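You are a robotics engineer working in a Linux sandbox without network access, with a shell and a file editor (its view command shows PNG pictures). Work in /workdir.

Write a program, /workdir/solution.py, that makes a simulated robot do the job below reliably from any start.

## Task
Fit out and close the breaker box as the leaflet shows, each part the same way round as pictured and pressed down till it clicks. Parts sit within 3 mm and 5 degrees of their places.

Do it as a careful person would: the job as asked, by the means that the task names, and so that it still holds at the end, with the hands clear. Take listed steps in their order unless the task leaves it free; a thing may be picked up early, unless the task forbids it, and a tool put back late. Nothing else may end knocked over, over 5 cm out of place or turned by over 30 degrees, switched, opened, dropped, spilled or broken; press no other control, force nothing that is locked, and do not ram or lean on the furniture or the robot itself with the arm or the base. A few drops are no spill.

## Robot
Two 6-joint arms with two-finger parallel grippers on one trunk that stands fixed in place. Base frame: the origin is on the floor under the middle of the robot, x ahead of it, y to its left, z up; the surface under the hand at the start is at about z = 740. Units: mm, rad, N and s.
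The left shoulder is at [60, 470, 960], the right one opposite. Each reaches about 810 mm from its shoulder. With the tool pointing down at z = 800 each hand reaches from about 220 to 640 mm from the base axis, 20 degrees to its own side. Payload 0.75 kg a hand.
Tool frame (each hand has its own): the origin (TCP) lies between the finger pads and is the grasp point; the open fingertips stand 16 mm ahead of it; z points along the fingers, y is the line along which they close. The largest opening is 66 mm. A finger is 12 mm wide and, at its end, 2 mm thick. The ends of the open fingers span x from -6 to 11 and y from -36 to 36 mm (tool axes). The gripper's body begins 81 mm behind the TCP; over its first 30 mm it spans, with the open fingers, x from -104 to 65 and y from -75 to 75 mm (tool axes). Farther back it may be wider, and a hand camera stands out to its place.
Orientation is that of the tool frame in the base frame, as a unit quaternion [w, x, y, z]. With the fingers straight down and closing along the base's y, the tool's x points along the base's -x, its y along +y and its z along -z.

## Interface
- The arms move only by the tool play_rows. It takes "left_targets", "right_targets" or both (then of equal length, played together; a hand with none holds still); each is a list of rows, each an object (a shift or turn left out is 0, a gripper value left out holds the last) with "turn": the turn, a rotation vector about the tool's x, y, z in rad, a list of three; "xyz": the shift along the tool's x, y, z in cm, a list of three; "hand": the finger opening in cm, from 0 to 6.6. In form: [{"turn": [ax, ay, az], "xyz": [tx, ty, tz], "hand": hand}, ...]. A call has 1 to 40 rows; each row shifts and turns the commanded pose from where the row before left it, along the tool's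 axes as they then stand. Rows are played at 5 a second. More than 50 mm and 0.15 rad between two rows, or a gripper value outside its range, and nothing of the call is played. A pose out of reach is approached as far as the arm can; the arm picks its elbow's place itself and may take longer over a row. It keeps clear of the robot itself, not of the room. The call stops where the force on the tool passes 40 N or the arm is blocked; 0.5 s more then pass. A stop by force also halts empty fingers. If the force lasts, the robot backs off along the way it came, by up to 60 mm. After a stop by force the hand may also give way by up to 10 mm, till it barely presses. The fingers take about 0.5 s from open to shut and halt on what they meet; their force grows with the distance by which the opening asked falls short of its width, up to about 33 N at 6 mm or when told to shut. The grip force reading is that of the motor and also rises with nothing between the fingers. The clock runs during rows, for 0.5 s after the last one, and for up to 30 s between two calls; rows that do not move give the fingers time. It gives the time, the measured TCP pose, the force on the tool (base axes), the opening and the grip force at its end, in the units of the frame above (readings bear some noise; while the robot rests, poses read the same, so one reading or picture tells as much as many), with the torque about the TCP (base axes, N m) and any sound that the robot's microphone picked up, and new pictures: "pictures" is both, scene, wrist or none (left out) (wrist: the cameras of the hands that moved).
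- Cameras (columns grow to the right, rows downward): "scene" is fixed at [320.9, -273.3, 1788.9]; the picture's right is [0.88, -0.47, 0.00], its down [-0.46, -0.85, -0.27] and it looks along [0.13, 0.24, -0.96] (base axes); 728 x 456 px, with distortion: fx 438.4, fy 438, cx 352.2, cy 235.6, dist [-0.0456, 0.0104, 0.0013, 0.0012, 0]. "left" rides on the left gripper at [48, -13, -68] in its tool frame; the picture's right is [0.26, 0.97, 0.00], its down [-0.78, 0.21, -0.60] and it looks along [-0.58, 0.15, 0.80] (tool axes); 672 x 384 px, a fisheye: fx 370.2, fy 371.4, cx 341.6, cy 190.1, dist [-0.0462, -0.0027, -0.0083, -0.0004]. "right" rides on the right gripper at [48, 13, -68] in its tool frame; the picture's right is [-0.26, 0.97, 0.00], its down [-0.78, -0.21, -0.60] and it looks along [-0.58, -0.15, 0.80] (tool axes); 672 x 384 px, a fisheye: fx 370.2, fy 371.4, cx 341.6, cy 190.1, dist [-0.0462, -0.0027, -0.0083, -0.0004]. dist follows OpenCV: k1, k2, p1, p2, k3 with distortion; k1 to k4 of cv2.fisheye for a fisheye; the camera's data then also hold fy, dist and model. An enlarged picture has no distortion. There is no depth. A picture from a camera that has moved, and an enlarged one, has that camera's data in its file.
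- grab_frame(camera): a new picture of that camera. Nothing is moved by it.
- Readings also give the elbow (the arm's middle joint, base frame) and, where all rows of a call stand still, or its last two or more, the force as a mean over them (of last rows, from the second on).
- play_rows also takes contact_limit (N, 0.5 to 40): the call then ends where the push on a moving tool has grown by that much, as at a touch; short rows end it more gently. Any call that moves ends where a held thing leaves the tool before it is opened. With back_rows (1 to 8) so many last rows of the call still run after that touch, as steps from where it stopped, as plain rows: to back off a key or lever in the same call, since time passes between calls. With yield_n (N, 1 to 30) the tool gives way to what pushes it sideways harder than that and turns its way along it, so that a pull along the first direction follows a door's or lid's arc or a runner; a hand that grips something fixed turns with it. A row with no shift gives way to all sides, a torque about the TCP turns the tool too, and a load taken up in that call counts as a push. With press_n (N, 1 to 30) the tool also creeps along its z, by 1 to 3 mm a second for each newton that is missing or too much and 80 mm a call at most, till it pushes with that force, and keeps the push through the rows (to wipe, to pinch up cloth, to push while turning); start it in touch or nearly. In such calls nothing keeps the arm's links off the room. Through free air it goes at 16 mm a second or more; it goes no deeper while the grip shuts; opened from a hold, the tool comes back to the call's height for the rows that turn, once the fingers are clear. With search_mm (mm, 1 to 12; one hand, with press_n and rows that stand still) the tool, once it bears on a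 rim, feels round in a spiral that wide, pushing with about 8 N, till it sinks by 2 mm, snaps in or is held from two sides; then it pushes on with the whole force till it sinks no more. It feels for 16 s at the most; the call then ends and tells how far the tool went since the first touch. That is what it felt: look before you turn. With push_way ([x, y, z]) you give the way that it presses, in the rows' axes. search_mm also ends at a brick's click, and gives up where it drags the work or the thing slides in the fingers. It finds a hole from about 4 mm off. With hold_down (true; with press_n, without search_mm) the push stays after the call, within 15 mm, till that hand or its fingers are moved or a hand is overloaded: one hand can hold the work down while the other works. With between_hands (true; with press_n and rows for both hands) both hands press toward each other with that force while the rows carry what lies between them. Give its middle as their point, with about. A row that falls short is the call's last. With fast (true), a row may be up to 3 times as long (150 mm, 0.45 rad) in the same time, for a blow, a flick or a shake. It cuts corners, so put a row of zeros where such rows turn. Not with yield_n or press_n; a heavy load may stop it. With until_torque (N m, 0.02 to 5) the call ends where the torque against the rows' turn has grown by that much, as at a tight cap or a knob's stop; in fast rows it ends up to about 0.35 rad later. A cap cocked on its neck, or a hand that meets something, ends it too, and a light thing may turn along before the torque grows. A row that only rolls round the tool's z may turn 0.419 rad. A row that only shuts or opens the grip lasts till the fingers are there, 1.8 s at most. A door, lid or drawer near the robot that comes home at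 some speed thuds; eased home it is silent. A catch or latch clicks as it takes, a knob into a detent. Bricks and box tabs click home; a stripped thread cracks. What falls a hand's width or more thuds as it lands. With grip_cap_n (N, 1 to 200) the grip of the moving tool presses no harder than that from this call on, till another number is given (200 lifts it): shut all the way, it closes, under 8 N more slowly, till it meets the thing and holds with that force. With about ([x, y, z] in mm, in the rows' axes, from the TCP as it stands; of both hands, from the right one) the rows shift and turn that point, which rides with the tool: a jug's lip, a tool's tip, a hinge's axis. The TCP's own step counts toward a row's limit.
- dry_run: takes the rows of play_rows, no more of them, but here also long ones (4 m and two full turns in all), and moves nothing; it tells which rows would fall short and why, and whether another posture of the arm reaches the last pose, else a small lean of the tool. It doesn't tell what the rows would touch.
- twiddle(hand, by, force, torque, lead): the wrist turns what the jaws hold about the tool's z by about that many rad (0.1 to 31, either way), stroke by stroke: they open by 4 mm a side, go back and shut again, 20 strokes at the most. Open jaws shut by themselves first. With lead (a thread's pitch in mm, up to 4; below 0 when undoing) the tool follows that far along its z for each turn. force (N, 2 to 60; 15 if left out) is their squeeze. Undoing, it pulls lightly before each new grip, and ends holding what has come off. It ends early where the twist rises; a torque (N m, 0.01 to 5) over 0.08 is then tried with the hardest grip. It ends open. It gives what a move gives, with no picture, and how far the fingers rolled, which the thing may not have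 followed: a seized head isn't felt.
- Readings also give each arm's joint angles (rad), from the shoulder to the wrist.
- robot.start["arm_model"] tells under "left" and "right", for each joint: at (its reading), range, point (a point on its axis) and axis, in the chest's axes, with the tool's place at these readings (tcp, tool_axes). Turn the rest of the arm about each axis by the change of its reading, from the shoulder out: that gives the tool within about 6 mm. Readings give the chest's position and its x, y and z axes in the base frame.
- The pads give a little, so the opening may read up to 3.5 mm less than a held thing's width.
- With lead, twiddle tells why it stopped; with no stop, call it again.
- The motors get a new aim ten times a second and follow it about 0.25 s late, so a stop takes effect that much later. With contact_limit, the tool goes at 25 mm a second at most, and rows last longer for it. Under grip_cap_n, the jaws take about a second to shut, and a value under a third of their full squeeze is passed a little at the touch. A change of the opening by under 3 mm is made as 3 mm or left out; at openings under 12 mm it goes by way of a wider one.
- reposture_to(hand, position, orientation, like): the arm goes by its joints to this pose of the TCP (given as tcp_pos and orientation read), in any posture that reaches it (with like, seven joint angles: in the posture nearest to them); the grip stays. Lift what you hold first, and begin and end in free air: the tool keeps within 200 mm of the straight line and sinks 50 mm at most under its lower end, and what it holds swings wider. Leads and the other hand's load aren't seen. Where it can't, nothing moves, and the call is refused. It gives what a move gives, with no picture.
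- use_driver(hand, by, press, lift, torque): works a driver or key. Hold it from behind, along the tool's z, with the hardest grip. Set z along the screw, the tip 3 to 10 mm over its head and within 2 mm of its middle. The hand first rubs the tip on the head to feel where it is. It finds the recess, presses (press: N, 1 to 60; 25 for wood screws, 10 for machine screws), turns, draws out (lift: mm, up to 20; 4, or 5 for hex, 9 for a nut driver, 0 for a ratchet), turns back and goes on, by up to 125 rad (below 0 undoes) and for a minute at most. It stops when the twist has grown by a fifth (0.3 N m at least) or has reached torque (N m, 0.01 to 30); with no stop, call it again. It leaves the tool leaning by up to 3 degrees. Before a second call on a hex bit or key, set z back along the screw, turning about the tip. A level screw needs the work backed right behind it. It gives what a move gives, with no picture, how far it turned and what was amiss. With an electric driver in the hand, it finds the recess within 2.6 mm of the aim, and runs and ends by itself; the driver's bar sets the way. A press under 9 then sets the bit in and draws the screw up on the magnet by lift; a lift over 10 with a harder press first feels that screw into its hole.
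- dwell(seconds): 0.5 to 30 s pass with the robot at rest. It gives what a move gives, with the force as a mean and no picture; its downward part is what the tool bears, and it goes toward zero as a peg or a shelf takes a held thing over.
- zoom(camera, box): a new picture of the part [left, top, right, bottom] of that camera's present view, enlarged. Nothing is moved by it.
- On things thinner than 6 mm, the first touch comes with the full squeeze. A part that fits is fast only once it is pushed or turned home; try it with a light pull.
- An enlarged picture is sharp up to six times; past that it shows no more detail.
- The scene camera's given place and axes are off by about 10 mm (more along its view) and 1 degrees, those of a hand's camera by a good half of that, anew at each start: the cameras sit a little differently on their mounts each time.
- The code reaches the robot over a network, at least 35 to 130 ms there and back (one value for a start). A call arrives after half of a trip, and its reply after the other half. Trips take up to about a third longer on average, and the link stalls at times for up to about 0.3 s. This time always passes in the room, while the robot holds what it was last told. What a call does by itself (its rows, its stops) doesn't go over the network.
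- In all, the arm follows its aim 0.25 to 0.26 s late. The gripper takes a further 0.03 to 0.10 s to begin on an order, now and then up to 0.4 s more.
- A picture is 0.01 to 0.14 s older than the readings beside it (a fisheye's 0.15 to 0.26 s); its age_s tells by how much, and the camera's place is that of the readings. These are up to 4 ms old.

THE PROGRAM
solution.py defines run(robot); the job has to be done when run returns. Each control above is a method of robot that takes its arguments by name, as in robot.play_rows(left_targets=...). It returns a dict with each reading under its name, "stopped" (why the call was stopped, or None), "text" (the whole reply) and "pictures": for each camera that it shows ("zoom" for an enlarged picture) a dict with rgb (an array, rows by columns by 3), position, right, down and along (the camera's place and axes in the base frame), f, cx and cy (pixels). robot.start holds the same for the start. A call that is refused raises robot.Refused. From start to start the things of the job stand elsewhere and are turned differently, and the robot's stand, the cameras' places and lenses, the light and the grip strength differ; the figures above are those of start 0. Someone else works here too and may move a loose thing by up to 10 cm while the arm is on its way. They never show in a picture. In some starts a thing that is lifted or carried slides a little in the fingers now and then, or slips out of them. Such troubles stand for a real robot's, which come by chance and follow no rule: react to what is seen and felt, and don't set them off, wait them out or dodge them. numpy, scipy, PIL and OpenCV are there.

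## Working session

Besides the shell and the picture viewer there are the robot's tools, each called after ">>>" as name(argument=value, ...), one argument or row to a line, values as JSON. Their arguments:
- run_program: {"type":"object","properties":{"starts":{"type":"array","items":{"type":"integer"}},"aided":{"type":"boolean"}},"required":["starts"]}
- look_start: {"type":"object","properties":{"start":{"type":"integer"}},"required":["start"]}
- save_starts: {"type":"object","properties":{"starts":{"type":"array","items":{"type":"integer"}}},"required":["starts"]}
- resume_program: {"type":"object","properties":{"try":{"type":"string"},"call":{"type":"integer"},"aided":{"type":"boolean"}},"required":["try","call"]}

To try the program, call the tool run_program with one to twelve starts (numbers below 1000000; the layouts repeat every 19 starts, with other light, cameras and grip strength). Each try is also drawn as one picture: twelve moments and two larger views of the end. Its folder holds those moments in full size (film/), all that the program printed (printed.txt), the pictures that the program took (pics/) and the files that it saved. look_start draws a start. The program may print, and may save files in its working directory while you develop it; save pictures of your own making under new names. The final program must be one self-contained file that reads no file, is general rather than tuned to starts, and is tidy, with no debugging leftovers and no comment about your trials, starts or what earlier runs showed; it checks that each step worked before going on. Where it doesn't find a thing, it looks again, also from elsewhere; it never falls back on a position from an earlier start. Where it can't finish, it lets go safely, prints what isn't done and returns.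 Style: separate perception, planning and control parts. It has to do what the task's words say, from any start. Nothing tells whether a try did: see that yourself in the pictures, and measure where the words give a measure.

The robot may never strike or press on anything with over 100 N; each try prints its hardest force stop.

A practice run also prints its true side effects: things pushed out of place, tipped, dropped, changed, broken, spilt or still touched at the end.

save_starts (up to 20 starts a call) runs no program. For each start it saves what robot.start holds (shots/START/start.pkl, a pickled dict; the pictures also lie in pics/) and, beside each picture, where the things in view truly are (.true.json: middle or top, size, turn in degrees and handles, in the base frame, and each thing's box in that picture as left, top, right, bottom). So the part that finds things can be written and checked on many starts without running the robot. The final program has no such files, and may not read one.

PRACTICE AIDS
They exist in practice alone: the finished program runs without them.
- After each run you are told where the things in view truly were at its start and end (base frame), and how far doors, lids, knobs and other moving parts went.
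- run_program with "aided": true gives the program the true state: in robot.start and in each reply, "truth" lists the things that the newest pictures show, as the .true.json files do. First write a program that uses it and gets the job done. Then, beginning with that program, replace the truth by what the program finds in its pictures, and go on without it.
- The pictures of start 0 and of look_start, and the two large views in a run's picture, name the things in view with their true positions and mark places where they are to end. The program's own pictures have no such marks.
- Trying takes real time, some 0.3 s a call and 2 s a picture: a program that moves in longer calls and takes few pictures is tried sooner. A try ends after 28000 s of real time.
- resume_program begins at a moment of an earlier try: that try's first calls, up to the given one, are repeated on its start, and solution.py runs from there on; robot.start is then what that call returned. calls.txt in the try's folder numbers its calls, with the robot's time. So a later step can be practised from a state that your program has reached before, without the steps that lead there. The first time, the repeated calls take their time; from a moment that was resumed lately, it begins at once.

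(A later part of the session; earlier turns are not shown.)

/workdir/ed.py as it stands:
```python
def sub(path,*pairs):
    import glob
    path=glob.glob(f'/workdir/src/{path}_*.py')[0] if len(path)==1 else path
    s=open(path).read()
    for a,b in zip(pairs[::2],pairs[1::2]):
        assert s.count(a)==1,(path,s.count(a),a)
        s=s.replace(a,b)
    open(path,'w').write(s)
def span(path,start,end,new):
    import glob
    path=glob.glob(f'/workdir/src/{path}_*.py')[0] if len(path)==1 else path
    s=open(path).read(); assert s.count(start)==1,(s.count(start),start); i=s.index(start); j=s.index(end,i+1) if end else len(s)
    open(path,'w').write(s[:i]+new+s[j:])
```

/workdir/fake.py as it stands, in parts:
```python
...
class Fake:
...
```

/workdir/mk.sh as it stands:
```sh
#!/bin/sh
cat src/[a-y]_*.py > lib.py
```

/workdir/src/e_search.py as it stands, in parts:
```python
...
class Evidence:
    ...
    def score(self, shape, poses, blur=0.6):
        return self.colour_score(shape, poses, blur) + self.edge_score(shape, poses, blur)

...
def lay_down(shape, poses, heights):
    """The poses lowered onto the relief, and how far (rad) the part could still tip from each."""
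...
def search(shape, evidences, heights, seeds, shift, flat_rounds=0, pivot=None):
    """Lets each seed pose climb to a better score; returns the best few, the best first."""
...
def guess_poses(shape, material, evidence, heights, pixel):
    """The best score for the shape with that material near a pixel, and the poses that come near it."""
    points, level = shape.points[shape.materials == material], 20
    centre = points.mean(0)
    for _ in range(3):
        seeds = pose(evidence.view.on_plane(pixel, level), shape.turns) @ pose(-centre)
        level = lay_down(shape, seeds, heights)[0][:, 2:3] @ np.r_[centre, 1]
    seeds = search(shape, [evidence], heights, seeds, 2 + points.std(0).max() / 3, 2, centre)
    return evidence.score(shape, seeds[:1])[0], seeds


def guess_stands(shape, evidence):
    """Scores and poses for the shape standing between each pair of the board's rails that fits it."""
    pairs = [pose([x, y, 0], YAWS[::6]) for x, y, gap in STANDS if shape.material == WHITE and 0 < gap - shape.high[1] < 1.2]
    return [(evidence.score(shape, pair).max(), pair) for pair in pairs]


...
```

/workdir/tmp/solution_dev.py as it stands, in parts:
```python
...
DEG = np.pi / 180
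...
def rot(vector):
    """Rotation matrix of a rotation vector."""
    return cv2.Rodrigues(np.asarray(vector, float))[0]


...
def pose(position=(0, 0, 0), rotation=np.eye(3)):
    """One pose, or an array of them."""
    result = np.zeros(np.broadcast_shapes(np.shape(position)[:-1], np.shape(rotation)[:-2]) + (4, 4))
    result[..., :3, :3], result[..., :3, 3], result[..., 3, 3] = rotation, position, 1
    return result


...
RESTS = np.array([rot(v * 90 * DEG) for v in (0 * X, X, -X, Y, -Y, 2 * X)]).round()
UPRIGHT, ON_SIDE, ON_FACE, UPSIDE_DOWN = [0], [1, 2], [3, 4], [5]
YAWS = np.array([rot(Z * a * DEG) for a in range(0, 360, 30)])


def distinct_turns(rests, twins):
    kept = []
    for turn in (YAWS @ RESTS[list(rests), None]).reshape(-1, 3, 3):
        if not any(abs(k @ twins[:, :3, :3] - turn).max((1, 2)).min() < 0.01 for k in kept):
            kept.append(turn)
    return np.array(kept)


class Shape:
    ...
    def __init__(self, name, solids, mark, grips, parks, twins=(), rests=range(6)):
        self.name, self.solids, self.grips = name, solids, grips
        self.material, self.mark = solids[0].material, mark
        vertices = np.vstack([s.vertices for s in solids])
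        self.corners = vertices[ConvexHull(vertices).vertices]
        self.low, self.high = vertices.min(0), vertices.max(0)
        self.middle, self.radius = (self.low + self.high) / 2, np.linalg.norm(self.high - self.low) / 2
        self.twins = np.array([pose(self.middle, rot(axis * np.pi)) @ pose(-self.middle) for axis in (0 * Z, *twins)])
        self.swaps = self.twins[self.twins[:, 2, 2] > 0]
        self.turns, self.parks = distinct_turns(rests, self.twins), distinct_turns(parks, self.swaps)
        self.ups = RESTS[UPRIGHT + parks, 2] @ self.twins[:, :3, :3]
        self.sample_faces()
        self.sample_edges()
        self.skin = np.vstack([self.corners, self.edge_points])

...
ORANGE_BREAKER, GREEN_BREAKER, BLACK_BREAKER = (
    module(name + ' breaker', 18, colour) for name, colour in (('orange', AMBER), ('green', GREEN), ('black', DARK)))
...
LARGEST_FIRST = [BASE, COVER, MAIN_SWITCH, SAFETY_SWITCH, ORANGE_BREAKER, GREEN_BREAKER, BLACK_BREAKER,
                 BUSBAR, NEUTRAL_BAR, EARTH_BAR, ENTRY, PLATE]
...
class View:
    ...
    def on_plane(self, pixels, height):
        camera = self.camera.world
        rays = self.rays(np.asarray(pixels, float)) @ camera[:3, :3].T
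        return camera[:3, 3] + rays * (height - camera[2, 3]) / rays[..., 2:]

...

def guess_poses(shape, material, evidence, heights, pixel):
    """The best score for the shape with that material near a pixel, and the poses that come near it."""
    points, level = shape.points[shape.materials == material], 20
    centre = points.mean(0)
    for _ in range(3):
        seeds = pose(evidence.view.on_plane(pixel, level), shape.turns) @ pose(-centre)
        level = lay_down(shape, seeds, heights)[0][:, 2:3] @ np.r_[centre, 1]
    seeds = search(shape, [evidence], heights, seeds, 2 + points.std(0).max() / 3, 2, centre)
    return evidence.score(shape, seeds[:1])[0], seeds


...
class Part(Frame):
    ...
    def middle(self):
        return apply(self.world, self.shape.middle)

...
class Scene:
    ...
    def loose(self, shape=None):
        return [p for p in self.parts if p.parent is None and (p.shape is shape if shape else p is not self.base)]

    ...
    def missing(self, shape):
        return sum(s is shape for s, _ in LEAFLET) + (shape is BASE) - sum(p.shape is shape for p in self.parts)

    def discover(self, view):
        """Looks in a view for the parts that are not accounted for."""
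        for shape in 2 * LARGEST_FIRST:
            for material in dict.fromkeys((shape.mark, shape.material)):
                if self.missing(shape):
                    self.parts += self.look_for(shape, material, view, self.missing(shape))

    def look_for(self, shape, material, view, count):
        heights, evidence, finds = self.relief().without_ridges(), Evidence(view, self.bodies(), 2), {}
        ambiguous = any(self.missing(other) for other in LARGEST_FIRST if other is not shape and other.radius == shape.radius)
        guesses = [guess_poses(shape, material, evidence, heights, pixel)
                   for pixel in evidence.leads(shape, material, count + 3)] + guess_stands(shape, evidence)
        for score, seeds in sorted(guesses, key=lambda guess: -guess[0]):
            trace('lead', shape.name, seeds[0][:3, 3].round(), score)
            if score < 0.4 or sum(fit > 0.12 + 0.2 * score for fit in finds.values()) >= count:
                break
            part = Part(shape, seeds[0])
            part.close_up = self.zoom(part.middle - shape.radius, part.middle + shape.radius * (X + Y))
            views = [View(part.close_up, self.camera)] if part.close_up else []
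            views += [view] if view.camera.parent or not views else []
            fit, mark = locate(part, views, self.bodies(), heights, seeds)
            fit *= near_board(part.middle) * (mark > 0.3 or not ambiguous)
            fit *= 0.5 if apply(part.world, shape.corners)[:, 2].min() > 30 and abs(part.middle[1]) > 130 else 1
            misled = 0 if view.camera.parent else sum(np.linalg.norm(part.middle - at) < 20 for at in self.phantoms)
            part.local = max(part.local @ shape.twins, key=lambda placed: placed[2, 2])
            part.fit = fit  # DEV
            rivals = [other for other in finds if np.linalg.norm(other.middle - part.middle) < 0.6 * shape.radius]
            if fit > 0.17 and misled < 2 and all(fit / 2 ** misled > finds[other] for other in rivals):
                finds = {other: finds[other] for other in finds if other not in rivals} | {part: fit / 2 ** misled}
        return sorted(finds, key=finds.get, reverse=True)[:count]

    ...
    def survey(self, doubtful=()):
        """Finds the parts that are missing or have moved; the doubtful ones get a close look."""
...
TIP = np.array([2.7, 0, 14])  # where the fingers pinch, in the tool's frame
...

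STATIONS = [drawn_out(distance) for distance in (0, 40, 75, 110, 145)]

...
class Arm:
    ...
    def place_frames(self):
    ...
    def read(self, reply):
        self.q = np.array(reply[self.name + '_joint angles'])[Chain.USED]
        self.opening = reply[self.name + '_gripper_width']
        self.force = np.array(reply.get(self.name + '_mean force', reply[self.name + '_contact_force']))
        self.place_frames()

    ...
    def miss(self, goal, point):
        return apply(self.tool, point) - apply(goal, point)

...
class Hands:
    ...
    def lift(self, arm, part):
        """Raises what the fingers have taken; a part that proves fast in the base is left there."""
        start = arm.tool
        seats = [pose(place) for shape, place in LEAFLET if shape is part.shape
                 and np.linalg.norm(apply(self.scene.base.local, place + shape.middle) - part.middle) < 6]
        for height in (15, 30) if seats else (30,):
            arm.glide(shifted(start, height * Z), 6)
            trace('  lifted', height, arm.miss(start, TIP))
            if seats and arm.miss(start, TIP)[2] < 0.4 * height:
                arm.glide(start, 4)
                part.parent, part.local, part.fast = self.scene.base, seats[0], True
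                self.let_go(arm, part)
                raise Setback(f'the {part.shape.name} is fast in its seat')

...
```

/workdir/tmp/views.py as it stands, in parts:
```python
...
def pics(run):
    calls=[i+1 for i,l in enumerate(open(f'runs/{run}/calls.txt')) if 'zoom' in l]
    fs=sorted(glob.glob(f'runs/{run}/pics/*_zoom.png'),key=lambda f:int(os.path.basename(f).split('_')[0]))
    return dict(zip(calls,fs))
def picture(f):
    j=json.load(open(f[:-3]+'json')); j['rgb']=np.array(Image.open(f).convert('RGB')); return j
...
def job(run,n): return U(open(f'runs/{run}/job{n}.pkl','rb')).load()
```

```bash
cd /workdir && cat > tmp/lost.py <<'E'
exec(open('tmp/views.py').read())
from fake import Fake
def offline(run,n,lo,hi):
    J=job(run,n); sc=J.scene; P=pics(run); F=Fake.__new__(Fake); F.n=0; F.S=[sc.lens]
    F.tiles=sorted([picture(P[k]) for k in P if lo<=k<=hi],key=lambda t:t['f']); sc.robot=F; return sc,P
E
cat > tmp/x.py <<'E'
exec(open('tmp/lost.py').read())
lib.trace=lambda *a: print(*[x.middle.round() if isinstance(x,Part) else np.round(x,2) if isinstance(x,(float,np.floating)) else x for x in a if not isinstance(x,View)]) if a[0] not in('lead   cand',) else 0
sc,P=offline('025_start62',541,593,620)
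sc.parts=[p for p in sc.parts if p not in sc.loose(BLACK_BREAKER)]
for a in sc.arms: a.q=a.home; a.place_frames()
t=time.time(); sc.survey(); print(time.time()-t)
E
./mk.sh; python3 - < tmp/x.py
```

```text
lead black breaker [-116.  392.   92.] 0.85
  fit [0.87] [0.97] [0.99] [0.01] 0.1
lead black breaker [198. -87. 200.] 0.51
  fit [0.88] [0.01] [0.91] [0.02] 0.14
lead black breaker [-65. 330.   0.] 0.42
  fit [0.91] [0.05] [0.16] [0.98] 0.04
lead black breaker [ 13. 248.   9.] 0.4
lead black breaker [-108.  393.   88.] 0.86
  fit [0.88] [0.47] [0.99] [0.01] 0.16
lead black breaker [100. 397.  86.] 0.82
  fit [0.89] [0.6] [0.99] [0.25] 0.08
lead black breaker [-19. 210.   0.] 0.68
  fit [0.94] [0.04] [0.89] [0.82] 0.19
lead black breaker [ 220. -103.  199.] 0.51
  fit [0.88] [0.3] [0.93] [0.14] 0.16
lead black breaker [-65. 330.   0.] 0.42
  fit [0.92] [0.05] [0.16] [0.98] 0.04
lead black breaker [-65. 180.   0.] 0.38
lead black breaker [-116.  392.   92.] 0.85
  fit [0.88] [0.96] [0.99] [0.01] 0.1
lead black breaker [198. -87. 200.] 0.51
  fit [0.86] [0.11] [0.92] [0.03] 0.27
lead black breaker [-65. 330.   0.] 0.42
  fit [0.92] [0.05] [0.16] [0.98] 0.04
lead black breaker [ 13. 248.   9.] 0.4
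lead black breaker [-108.  393.   88.] 0.86
  fit [0.88] [0.46] [0.99] [0.01] 0.16
lead black breaker [100. 397.  86.] 0.82
  fit [0.89] [0.59] [0.99] [0.25] 0.08
lead black breaker [-19. 210.   0.] 0.68
  fit [0.94] [0.04] [0.89] [0.82] 0.18
lead black breaker [ 220. -103.  199.] 0.51
  fit [0.88] [0.28] [0.93] [0.14] 0.15
lead black breaker [-65. 330.   0.] 0.42
  fit [0.91] [0.04] [0.18] [0.95] 0.08
lead black breaker [-65. 180.   0.] 0.38
survey [  70. -280.   30.] [-65. 180.  35.] [-65. 330.  35.] [-110.   -1.   18.] [-122. -325.    6.] [-171. -394.    4.]
9.693650722503662
```

```bash
cd /workdir && cat > tmp/e.py <<'E'
from ed import *
sub('b',"""UPRIGHT, ON_SIDE, ON_FACE, UPSIDE_DOWN = [0], [1, 2], [3, 4], [5]
""","""UPRIGHT, ON_SIDE, ON_FACE, UPSIDE_DOWN = [0], [1, 2], [3, 4], [5]
SLANTS = np.array([rot(X * a * DEG) @ rot(v * 90 * DEG) for a in range(45, 360, 90) for v in (0 * X, Y, Z)])
""","(YAWS @ RESTS[list(rests), None])","(YAWS @ rests[:, None])",
"""        self.turns, self.parks = distinct_turns(rests, self.twins), distinct_turns(parks, self.swaps)
""","""        self.turns, self.parks = distinct_turns(RESTS[list(rests)], self.twins), distinct_turns(RESTS[parks], self.swaps)
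        self.slants = distinct_turns(SLANTS, self.twins) if len(rests) > 1 else self.turns
""")
sub('e',"def guess_poses(shape, material, evidence, heights, pixel):","def guess_poses(shape, turns, material, evidence, heights, pixel):","on_plane(pixel, level), shape.turns)","on_plane(pixel, level), turns)")
sub('f','''for the parts that are not accounted for."""
        for shape in 2 * LARGEST_FIRST:
''','''for the parts that are not accounted for: first as lying flat, then as leaning on something."""
        for shape, turns in 2 * [(s, s.turns) for s in LARGEST_FIRST] + [(s, s.slants) for s in LARGEST_FIRST]:
''',"self.look_for(shape, material, view, self.missing(shape))","self.look_for(shape, turns, material, view, self.missing(shape))",
"def look_for(self, shape, material, view, count):","def look_for(self, shape, turns, material, view, count):","guess_poses(shape, material,","guess_poses(shape, turns, material,")
E
python3 - < tmp/e.py; ./mk.sh; python3 - < tmp/x.py | tail -22
```

```text
  fit [0.88] [0.96] [0.99] [0.01] 0.1
lead black breaker [198. -87. 200.] 0.51
  fit [0.86] [0.11] [0.92] [0.03] 0.27
lead black breaker [-65. 330.   0.] 0.42
  fit [0.92] [0.05] [0.16] [0.98] 0.04
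lead black breaker [ 13. 248.   9.] 0.4
lead black breaker [-108.  393.   88.] 0.86
  fit [0.88] [0.46] [0.99] [0.01] 0.16
lead black breaker [100. 397.  86.] 0.82
  fit [0.89] [0.59] [0.99] [0.25] 0.08
lead black breaker [-19. 210.   0.] 0.68
  fit [0.94] [0.04] [0.89] [0.82] 0.18
lead black breaker [ 220. -103.  199.] 0.51
  fit [0.88] [0.28] [0.93] [0.14] 0.15
lead black breaker [-65. 330.   0.] 0.42
  fit [0.91] [0.04] [0.18] [0.95] 0.08
lead black breaker [-65. 180.   0.] 0.38
lead black breaker [  1. 220.   6.] 1.2
  fit [0.94] [0.93] [0.96] [0.93] 0.61
lead black breaker [-35. 220.  38.] 0.73
survey [  70. -280.   30.] [-65. 180.  35.] [-65. 330.  35.] [-110.   -1.   18.] [-122. -325.    6.] [-171. -394.    4.] [-18. 208.  33.]
11.368299007415771
```

```bash
cd /workdir && cp bak/src025/f_scene.py bak/src025/e_search.py src/ && cat > tmp/e.py <<'E'
from ed import *
span('e',"    points, level = shape.points[shape.materials == material], 20","def guess_stands","""    points, guesses = shape.points[shape.materials == material], []
    centre = points.mean(0)
    for turns, handicap in ((shape.turns, 0), (shape.slants, 0.2)):
        level = 20
        for _ in range(3):
            seeds = pose(evidence.view.on_plane(pixel, level), turns) @ pose(-centre)
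            level = lay_down(shape, seeds, heights)[0][:, 2:3] @ np.r_[centre, 1]
        seeds = search(shape, [evidence], heights, seeds, 2 + points.std(0).max() / 3, 2, centre)
        guesses.append((evidence.score(shape, seeds[:1])[0] - handicap, seeds))
        if not 0.4 < guesses[0][0] < 1.1:
            break
    return max(guesses, key=lambda guess: guess[0])


""")
E
cat ed.py; python3 - < tmp/e.py; grep -n -A3 "def guess_stands" src/e_search.py | head; ./mk.sh; python3 - < tmp/x.py | tail -12; cat t4.py
```

```text
def sub(path,*pairs):
    import glob
    path=glob.glob(f'/workdir/src/{path}_*.py')[0] if len(path)==1 else path
    s=open(path).read()
    for a,b in zip(pairs[::2],pairs[1::2]):
        assert s.count(a)==1,(path,s.count(a),a)
        s=s.replace(a,b)
    open(path,'w').write(s)
def span(path,start,end,new):
    import glob
    path=glob.glob(f'/workdir/src/{path}_*.py')[0] if len(path)==1 else path
    s=open(path).read(); assert s.count(start)==1,(s.count(start),start); i=s.index(start); j=s.index(end,i+1) if end else len(s)
    open(path,'w').write(s[:i]+new+s[j:])
215:def guess_stands(shape, evidence):
216-    """Scores and poses for the shape standing between each pair of the board's rails that fits it."""
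217-    pairs = [pose([x, y, 0], YAWS[::6]) for x, y, gap in STANDS if shape.material == WHITE and 0 < gap - shape.high[1] < 1.2]
218-    return [(evidence.score(shape, pair).max(), pair) for pair in pairs]
lead black breaker [-116.  392.   92.] 0.85
  fit [0.87] [0.97] [0.99] [0.01] 0.1
lead black breaker [198. -87. 200.] 0.51
  fit [0.88] [0.01] [0.91] [0.02] 0.14
lead black breaker [-65. 330.   0.] 0.42
  fit [0.91] [0.05] [0.16] [0.98] 0.04
lead black breaker [ 13. 248.   9.] 0.4
lead black breaker [  1. 220.   6.] 1.02
  fit [0.94] [0.93] [0.96] [0.93] 0.61
lead black breaker [-108.  393.   88.] 0.86
survey [  70. -280.   30.] [-65. 180.  35.] [-65. 330.  35.] [-110.   -1.   18.] [-122. -325.    6.] [-171. -394.    4.] [-18. 208.  33.]
4.76133131980896
import lib,sys,time
from fake import *
np.set_printoptions(precision=2,suppress=True,linewidth=200,legacy='1.25')
L=open('tmp/t4_%s.log'%sys.argv[1],'w')
def fmt(a): return f'{a:.2f}' if isinstance(a,(float,np.floating)) else ' '.join(map(fmt,a)) if isinstance(a,tuple) else str(a)
lib.trace=lambda *a: print(*map(fmt,a),file=L,flush=True)
RUNS={0:'016_start19',1:'016_start20',2:'016_start21',4:'016_start23',5:'016_start24',8:'016_start27',9:'016_start28',11:'016_start30',12:'016_start31',13:'016_start32',17:'016_start36',3:'005_start3',7:'005_start7',15:'005_start15',14:'008_start14'}
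BAD=[]
def crop(sc,p,k):
    v=View(p.close_up,sc.camera); r=1.2*p.shape.radius*v.f/(inv(sc.camera.world)@p.world)[2,3]; s=150/r; im=overlay(v,sc.bodies(),[p],s,5/s); u=v.project(p.middle)*s
    im=cv2.getRectSubPix(im,(300,300),tuple(u)); cv2.putText(im,f'{k} {p.shape.name}',(3,14),0,0.5,(255,0,0)); return im
if __name__=='__main__':
  for k in [int(a) for a in sys.argv[1:]] or RUNS:
    lib.trace('=====',k); t=time.process_time(); r=Fake(RUNS[k]); sc=Scene(r); ag=sc.find_board(); v=sc.survey(); out=[]
    for p in sc.loose():
        key=p.shape.name.split()[0]; T=[t for t in r.truth if key in t['name']]
        V=apply(p.world,p.shape.corners); c=(V.min(0)+V.max(0))/2; c=p.middle; t0=min(T,key=lambda t:np.linalg.norm(t['centre']-r.b-c)); e=c-(t0['centre']-r.b); tilt=np.arccos(np.clip(p.world[2,2],-1,1))/DEG
        dt=min(abs(tilt-t0['tilt']),abs(180-tilt-t0['tilt']) if p.shape is ENTRY else 999)
        if np.linalg.norm(e)>2.8 or dt>5: BAD.append(crop(sc,p,k)); out.append(f"{key} {e.round(0)} t{tilt:.0f}/{t0['tilt']:.0f} f{p.fit:.2f}")
    print(k,'ag %.2f'%ag,'zooms',r.n,'%.0fs'%(time.process_time()-t),'minfit %.2f'%min(p.fit for p in sc.loose()),'MISSING' if any(sc.missing(s) for s in LARGEST_FIRST) else '',[s.name for s in LARGEST_FIRST if sc.missing(s)],*out)
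    show([overlay(v,sc.bodies(),scale=1.5,spacing=2,flip=True)],f'tmp/det{k}.png',1)
  if BAD: show(BAD[:15],'tmp/bad%s.png'%sys.argv[1],cols=5)
```

```bash
cd /workdir && (python3 t4.py 0 1 2 4 5 8 9 > tmp/a.txt 2>&1 & python3 t4.py 11 12 13 17 3 7 15 14 > tmp/b.txt 2>&1; wait); cat tmp/a.txt tmp/b.txt | cut -c1-200; grep -B2 -A1 -E "!!.*stopped" runs/025_start{50,69,85,37,77,54,57,65}/log.txt | sed -E 's/runs.025_start//; s/.log.txt//; s/ +/ /g' | cut -c1-190
```

```text
0 ag 0.45 zooms 34 29s minfit 0.33  []
1 ag 0.34 zooms 32 32s minfit 0.32  []
2 ag 0.40 zooms 31 28s minfit 0.31  [] busbar [-0.  1.  3.] t3/0 f0.42 blanking [-0. -1.  2.] t10/0 f0.60
4 ag 0.43 zooms 34 31s minfit 0.32  []
5 ag 0.41 zooms 38 33s minfit 0.28  [] cable [-1. -1. -0.] t85/76 f0.28
8 ag 0.40 zooms 39 33s minfit 0.27  []
9 ag 0.34 zooms 36 30s minfit 0.28  []
11 ag 0.32 zooms 31 28s minfit 0.29  [] cover [-1.  0.  3.] t1/0 f0.63
12 ag 0.40 zooms 33 32s minfit 0.26  []
13 ag 0.44 zooms 34 31s minfit 0.30  []
17 ag 0.39 zooms 36 30s minfit 0.24  [] cable [-2. -2. -4.] t89/94 f0.24 blanking [-0.  2.  2.] t77/42 f0.38
3 ag 0.40 zooms 30 31s minfit 0.29  []
7 ag 0.34 zooms 35 38s minfit 0.30  [] main [ 2. -2. -3.] t0/0 f0.44
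15 ag 0.34 zooms 30 33s minfit 0.36  [] cover [-1. -1.  4.] t0/0 f0.63
14 ag 0.40 zooms 38 34s minfit 0.29  []
50-759 gripped 38.00 37.40 [1.2 0.3 0.7]
50-760 lifted 30 [ 0.1 -0.2 29.6]
50: !! 761 ['stopped in row 1 (left hand): the held thing left the tool; the commanded pose is now the measured one'] stopped in row 1 (left hand): the held thing left the tool; the commande
50-761 SETBACK the left arm was stopped: stopped in row 1 (left hand): the held thing left the tool; the commanded pose is now the measured one
--
50-1516 at grasp [ 0.2 -0.5 -0.4] [-7.7 -5. 3.7]
50-1517 gripped 8.00 7.40 [-1.3 0.2 -1.4]
50: !! 1518 ['stopped in row 18 (right hand): the force on the tool passed its limit at 40 N (the readings are from after the stop); the commanded pose is now the measured one'] stopped in r
50-1518 haul [0. 0. 0.] [-12.3 1.2 3.5] [14.2 9.5 -1.6] 7.40
--
69-1386 at grasp [ 0.4 -0.3 -0.8] [-6.2 -4.5 3.6]
69-1387 gripped 8.00 7.50 [ 0.2 0.3 -0.6]
69: !! 1388 ['stopped in row 9 (right hand): the force on the tool passed its limit at 40 N (the readings are from after the stop); the commanded pose is now the measured one'] stopped in ro
69-1388 haul [0. 0. 0.] [-42.4 0.5 4.6] [15.5 8.4 -1.2] 7.50
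--
85-1312 at grasp [ 0.5 -0.4 0.9] [-1.4 0.7 2.4]
85-1313 gripped 8.00 7.50 [ 0.1 -0.4 0.5]
85: !! 1314 ['stopped in row 9 (left hand): the force on the tool passed its limit at 40 N (the readings are from after the stop); the commanded pose is now the measured one'] stopped in row
85-1314 haul [0. 0. 0.] [-46.1 -1.1 5. ] [ 15.2 -10.1 -3.6] 7.50
--
37-863 press 25.33 [-0. -0.8 -2.5] [ 5.4 6.6 22.8] 0.00
37-864 press 29.17 [-0.4 -1.2 -3.3] [ 2.1 3.1 26.6] 0.00
37: !! 865 ['stopped in row 2 (right hand): the force on the tool passed its limit at 40 N (the readings are from after the stop); the commanded pose is now the measured one'] stopped in row
37-870 glance right 0.53 1295 [-0.1 0.2 0.5] base [12.9 1.3 3.2] [ 0.1 2.4 -1.1]
--
37-1205 at grasp [ 0.9 0.8 -1.4] [ 0.6 -1.4 -6.4]
37-1206 gripped 8.00 7.60 [ 0.3 0.2 -0.4]
37: !! 1207 ['stopped in row 7 (left hand): the force on the tool passed its limit at 40 N (the readings are from after the stop); the commanded pose is now the measured one'] stopped in row
37-1207 haul [0. 0. 0.] [-37.8 -0.5 3.9] [ 7.8 -5.3 4.1] 7.60
--
77-1084 at grasp [0.6 0.2 0.2] [-4. 1.8 1.7]
77-1085 gripped 8.00 7.60 [-0. -0.8 0.4]
77: !! 1086 ['stopped in row 14 (left hand): the force on the tool passed its limit at 40 N (the readings are from after the stop); the commanded pose is now the measured one'] stopped in ro
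77-1086 haul [0. 0. 0.] [-30.5 1.1 2.6] [14.9 -8.9 -0.7] 7.60
```

```bash
cd /workdir && cat > tmp/e.py <<'E'
from ed import *
sub('g',"for distance in (0, 40, 75, 110, 145)]","for distance in (0, 40, 70, 110, 145)]  # at none can a cable entry catch on the rails")
sub('i',"if seats and arm.miss(start, TIP)[2] < 0.4 * height:","if seats and arm.miss(start, TIP)[2] < height - (5 if part.shape.radius < 40 else 9):")
E
python3 - < tmp/e.py; ./mk.sh; cat t9.py | head -30; grep -h "station costs" runs/025*/log.txt | head -3 | cut -c1-400; cat src/a_geometry.py; sed -n 1,46p src/b_models.py
```

```text
from t8 import *
def desc(T): 
    return 'l%d'%round(np.arccos(-T[2,2])/DEG)
for k in [int(a) for a in sys.argv[1:]] or RUNS:
    sc=get(k); t=time.process_time(); S=plan_stations(sc); out=[]
    for (sh,g),st in S.items():
        if st is not sc.base.local and apart(st,sc.base.local)[0]>5: out.append('[%d]'%round(55-st[0,3]))
        for _ in range(6):
            tr=st is not sc.base.local and plan_clearing(sc,st,{l:S[l] for l in LEAFLET[LEAFLET.index((sh,g)):]})
            if not tr: break
            p=tr.part; out.append('clear:'+p.shape.name[:3]+'%.0f'%tr.cost); done=False
            while not done: p.local,done=tr.put(tr.take(p.world))
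        sc.base.local=st
        c=[(Transfer(Room(sc.relief(p)),sc.arms,p,st@pose(g)@sh.twins,True),p) for p in sc.loose(sh)]
        tr,p=min(c,key=lambda c:c[0].take(c[1].world).cost); s=sh.name[:3]+':'
        for i in range(5):
            h=tr.take(p.world)
            if not np.isfinite(h.cost):
                s+='NUDGE'
                try: plan_nudge(sc,tr); p.local=plan_nudge.outcome; continue
                except Setback: s+='FAIL'; break
            if i==0: s+='%.0f'%h.cost
            place,done=tr.put(h); s+=h.arm.name[0].upper()+('(%s>%s w%d)'%(desc(p.world@h.grasp),desc(place@h.grasp),round(h.width)) if len(sys.argv)>1 else ''); p.local=place
            if done: break
        out.append(s); p.parent=sc.base; p.local=pose(g)
    print(k,'%.0fs'%(time.process_time()-t),*out)
71 station costs [0 0 4 4 1 2 3 6 5 3 2 1 1 3 3] [0 0 2 2 0 1 2 2 1 1 1 1 1 2 2] [0 0 1 1 0 1 1 1 1 1 1 1 1 2 2] [0 0 1 1 0 1 1 1 1 1 1 1 1 1 1] [0 0 1 1 0 0 1 1 1 1 1 1 1 1 1]
65 station costs [ 1  0 99  4  2 99 99 99 10  8  6  1  2  4  5] [ 1  0 99  2  1  8  5  4  3  2  1  1  1  2  3] [ 0  0 99  1  1  2  2  1  1  1  1  1  1  2  2] [0 0 5 1 1 1 1 1 1 1 1 1 1 1 1] [0 0 3 1 1 1 1 1 1 1 1 1 1 1 1]
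66 station costs [ 1 99 99 99  1 99 99 99 99 99 99  2  8 99 99] [ 0  3 99 99  1  9 99 99 99 99 99  1  2 99 99] [ 0  1  4 99  1  3  5  7 11 99 99  1  1 99  8] [ 0  1  2 99  0  1  2  2  4  7  5  1  1  5  5] [0 0 1 3 0 1 2 2 2 2 1 1 1 4 3]
"""Fits out and closes the breaker box.

Sections: geometry, models, kinematics, perception, planning, control, the job.
Lengths are in mm.  Unless said otherwise, poses are 4x4 matrices in the board's frame:
origin in the middle of its top, x away from the robot, y to the left, z up.
"""
import contextlib
import functools
import itertools
from typing import NamedTuple

import cv2
import numpy as np
from scipy.linalg import block_diag
from scipy.ndimage import maximum_filter1d
from scipy.spatial import ConvexHull, KDTree
from scipy.spatial.transform import Rotation

# ======================================================================================
# Geometry
# ======================================================================================

DEG = np.pi / 180
X, Y, Z = np.eye(3)


def unit(v):
    v = np.asarray(v, float)
    return v / (np.linalg.norm(v, axis=-1, keepdims=True) + 1e-12)


def skew(v):
    return np.array([[0, -v[2], v[1]], [v[2], 0, -v[0]], [-v[1], v[0], 0]], float)


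def rot(vector):
    """Rotation matrix of a rotation vector."""
    return cv2.Rodrigues(np.asarray(vector, float))[0]


def rotvec(matrix):
    return Rotation.from_matrix(matrix[:3, :3]).as_rotvec()


def pose(position=(0, 0, 0), rotation=np.eye(3)):
    """One pose, or an array of them."""
    result = np.zeros(np.broadcast_shapes(np.shape(position)[:-1], np.shape(rotation)[:-2]) + (4, 4))
    result[..., :3, :3], result[..., :3, 3], result[..., 3, 3] = rotation, position, 1
    return result


def inv(a):
    return pose(-a[:3, :3].T @ a[:3, 3], a[:3, :3].T)


def apply(a, points):
    return np.asarray(points, float) @ a[:3, :3].T + a[:3, 3]


def apply_all(poses, points):
    """The points as each of the poses carries them: x, y and z, each indexed by pose and point."""
    rows = np.float32(poses[:, :3]).transpose(1, 0, 2).reshape(-1, 4)
    return (rows @ np.float32(np.c_[points, np.ones(len(points))].T)).reshape(3, len(poses), len(points))


def shifted(a, offset):
    return pose(a[..., :3, 3] + offset, a[..., :3, :3])


def nudged(a, step):
    """The pose moved by (shift, rotation vector), both in its own axes."""
    return a @ pose(step[:3], rot(step[3:]))


def difference(a, b):
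    """The step for which nudged(a, step) is b."""
    d = inv(a) @ b
    return np.concatenate([d[:3, 3], rotvec(d)])


def apart(a, b):
    """Distance and angle between two poses."""
    d = difference(a, b)
    return np.linalg.norm(d[:3]), np.linalg.norm(d[3:])


def between(a, b, share):
    return nudged(a, difference(a, b) * share)


def adjoint(a):
    """Carries a small step given in the frame a into the frame in which a is given."""
    result = np.zeros((6, 6))
    result[:3, :3] = result[3:, 3:] = a[:3, :3]
    result[:3, 3:] = skew(a[:3, 3]) @ a[:3, :3]
    return result


def spread(shift, turn):
    """Covariance of a step from its standard deviations (mm, degrees; one or three each)."""
    return np.diag(np.concatenate([np.ones(3) * shift, np.ones(3) * turn * DEG]) ** 2)


# ======================================================================================
# Models
# ======================================================================================

MAT, WOOD, PINE, WHITE, DARK, BLUE, GREEN, ORANGE, AMBER, RED, YELLOW, BRASS, GREY, SHADE, OTHER = range(15)


class Solid:
    """A convex piece of one material."""

    def __init__(self, vertices, material, traced=True):
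        self.vertices = np.array(vertices, float)
        self.material = material
        hull = ConvexHull(self.vertices)
        self.planes, face = np.unique(hull.equations.round(5), axis=0, return_inverse=True)
        face = face.ravel()
        edges = [sorted(set(hull.simplices[i]) & set(hull.simplices[j])) + [face[i], face[j]]
                 for i, others in enumerate(hull.neighbors) for j in others
                 if traced and face[i] < face[j]]
        self.edges = np.array([e for e in edges if np.linalg.norm(
            self.vertices[e[0]] - self.vertices[e[1]]) > 3], int).reshape(-1, 4)


def extents(x, y, z):
    """Lowest and highest corner of a block; a range is (from, to) or a half width."""
    return np.sort(np.array([(-r, r) if np.isscalar(r) else r for r in (x, y, z)], float), axis=1).T


def box(x, y, z, material, corner=0.0, traced=True):
    """A block, whose upright edges may be rounded."""
    low, high = extents(x, y, z)
    cuts = [corner * np.array([1 - np.cos(a), 1 - np.sin(a), 0]) for a in np.linspace(0, np.pi / 2, 4 if corner else 1)]
    return Solid([(low + high) / 2 + np.array(s) * ((high - low) / 2 - cut)
                  for s in itertools.product((-1, 1), repeat=3) for cut in cuts], material, traced)


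def frame_of(x, y, inner, outer, z, material):
    """Four walls round (x, y), given the half sizes of the hole and of the outside."""
    return [wall for s in (-1, 1) for wall in (
        box((x + s * inner[0], x + s * outer[0]), (y - outer[1], y + outer[1]), z, material),
        box((x - inner[0], x + inner[0]), (y + s * inner[1], y + s * outer[1]), z, material))]


STANDS = [(-65, 180 + 50 * i, 10) for i in range(5)] + [(75, 215, 19), (75, 345, 19)]  # x, y, half gap
BUSBAR_RAILS = np.array([-111, 0, 0])
```

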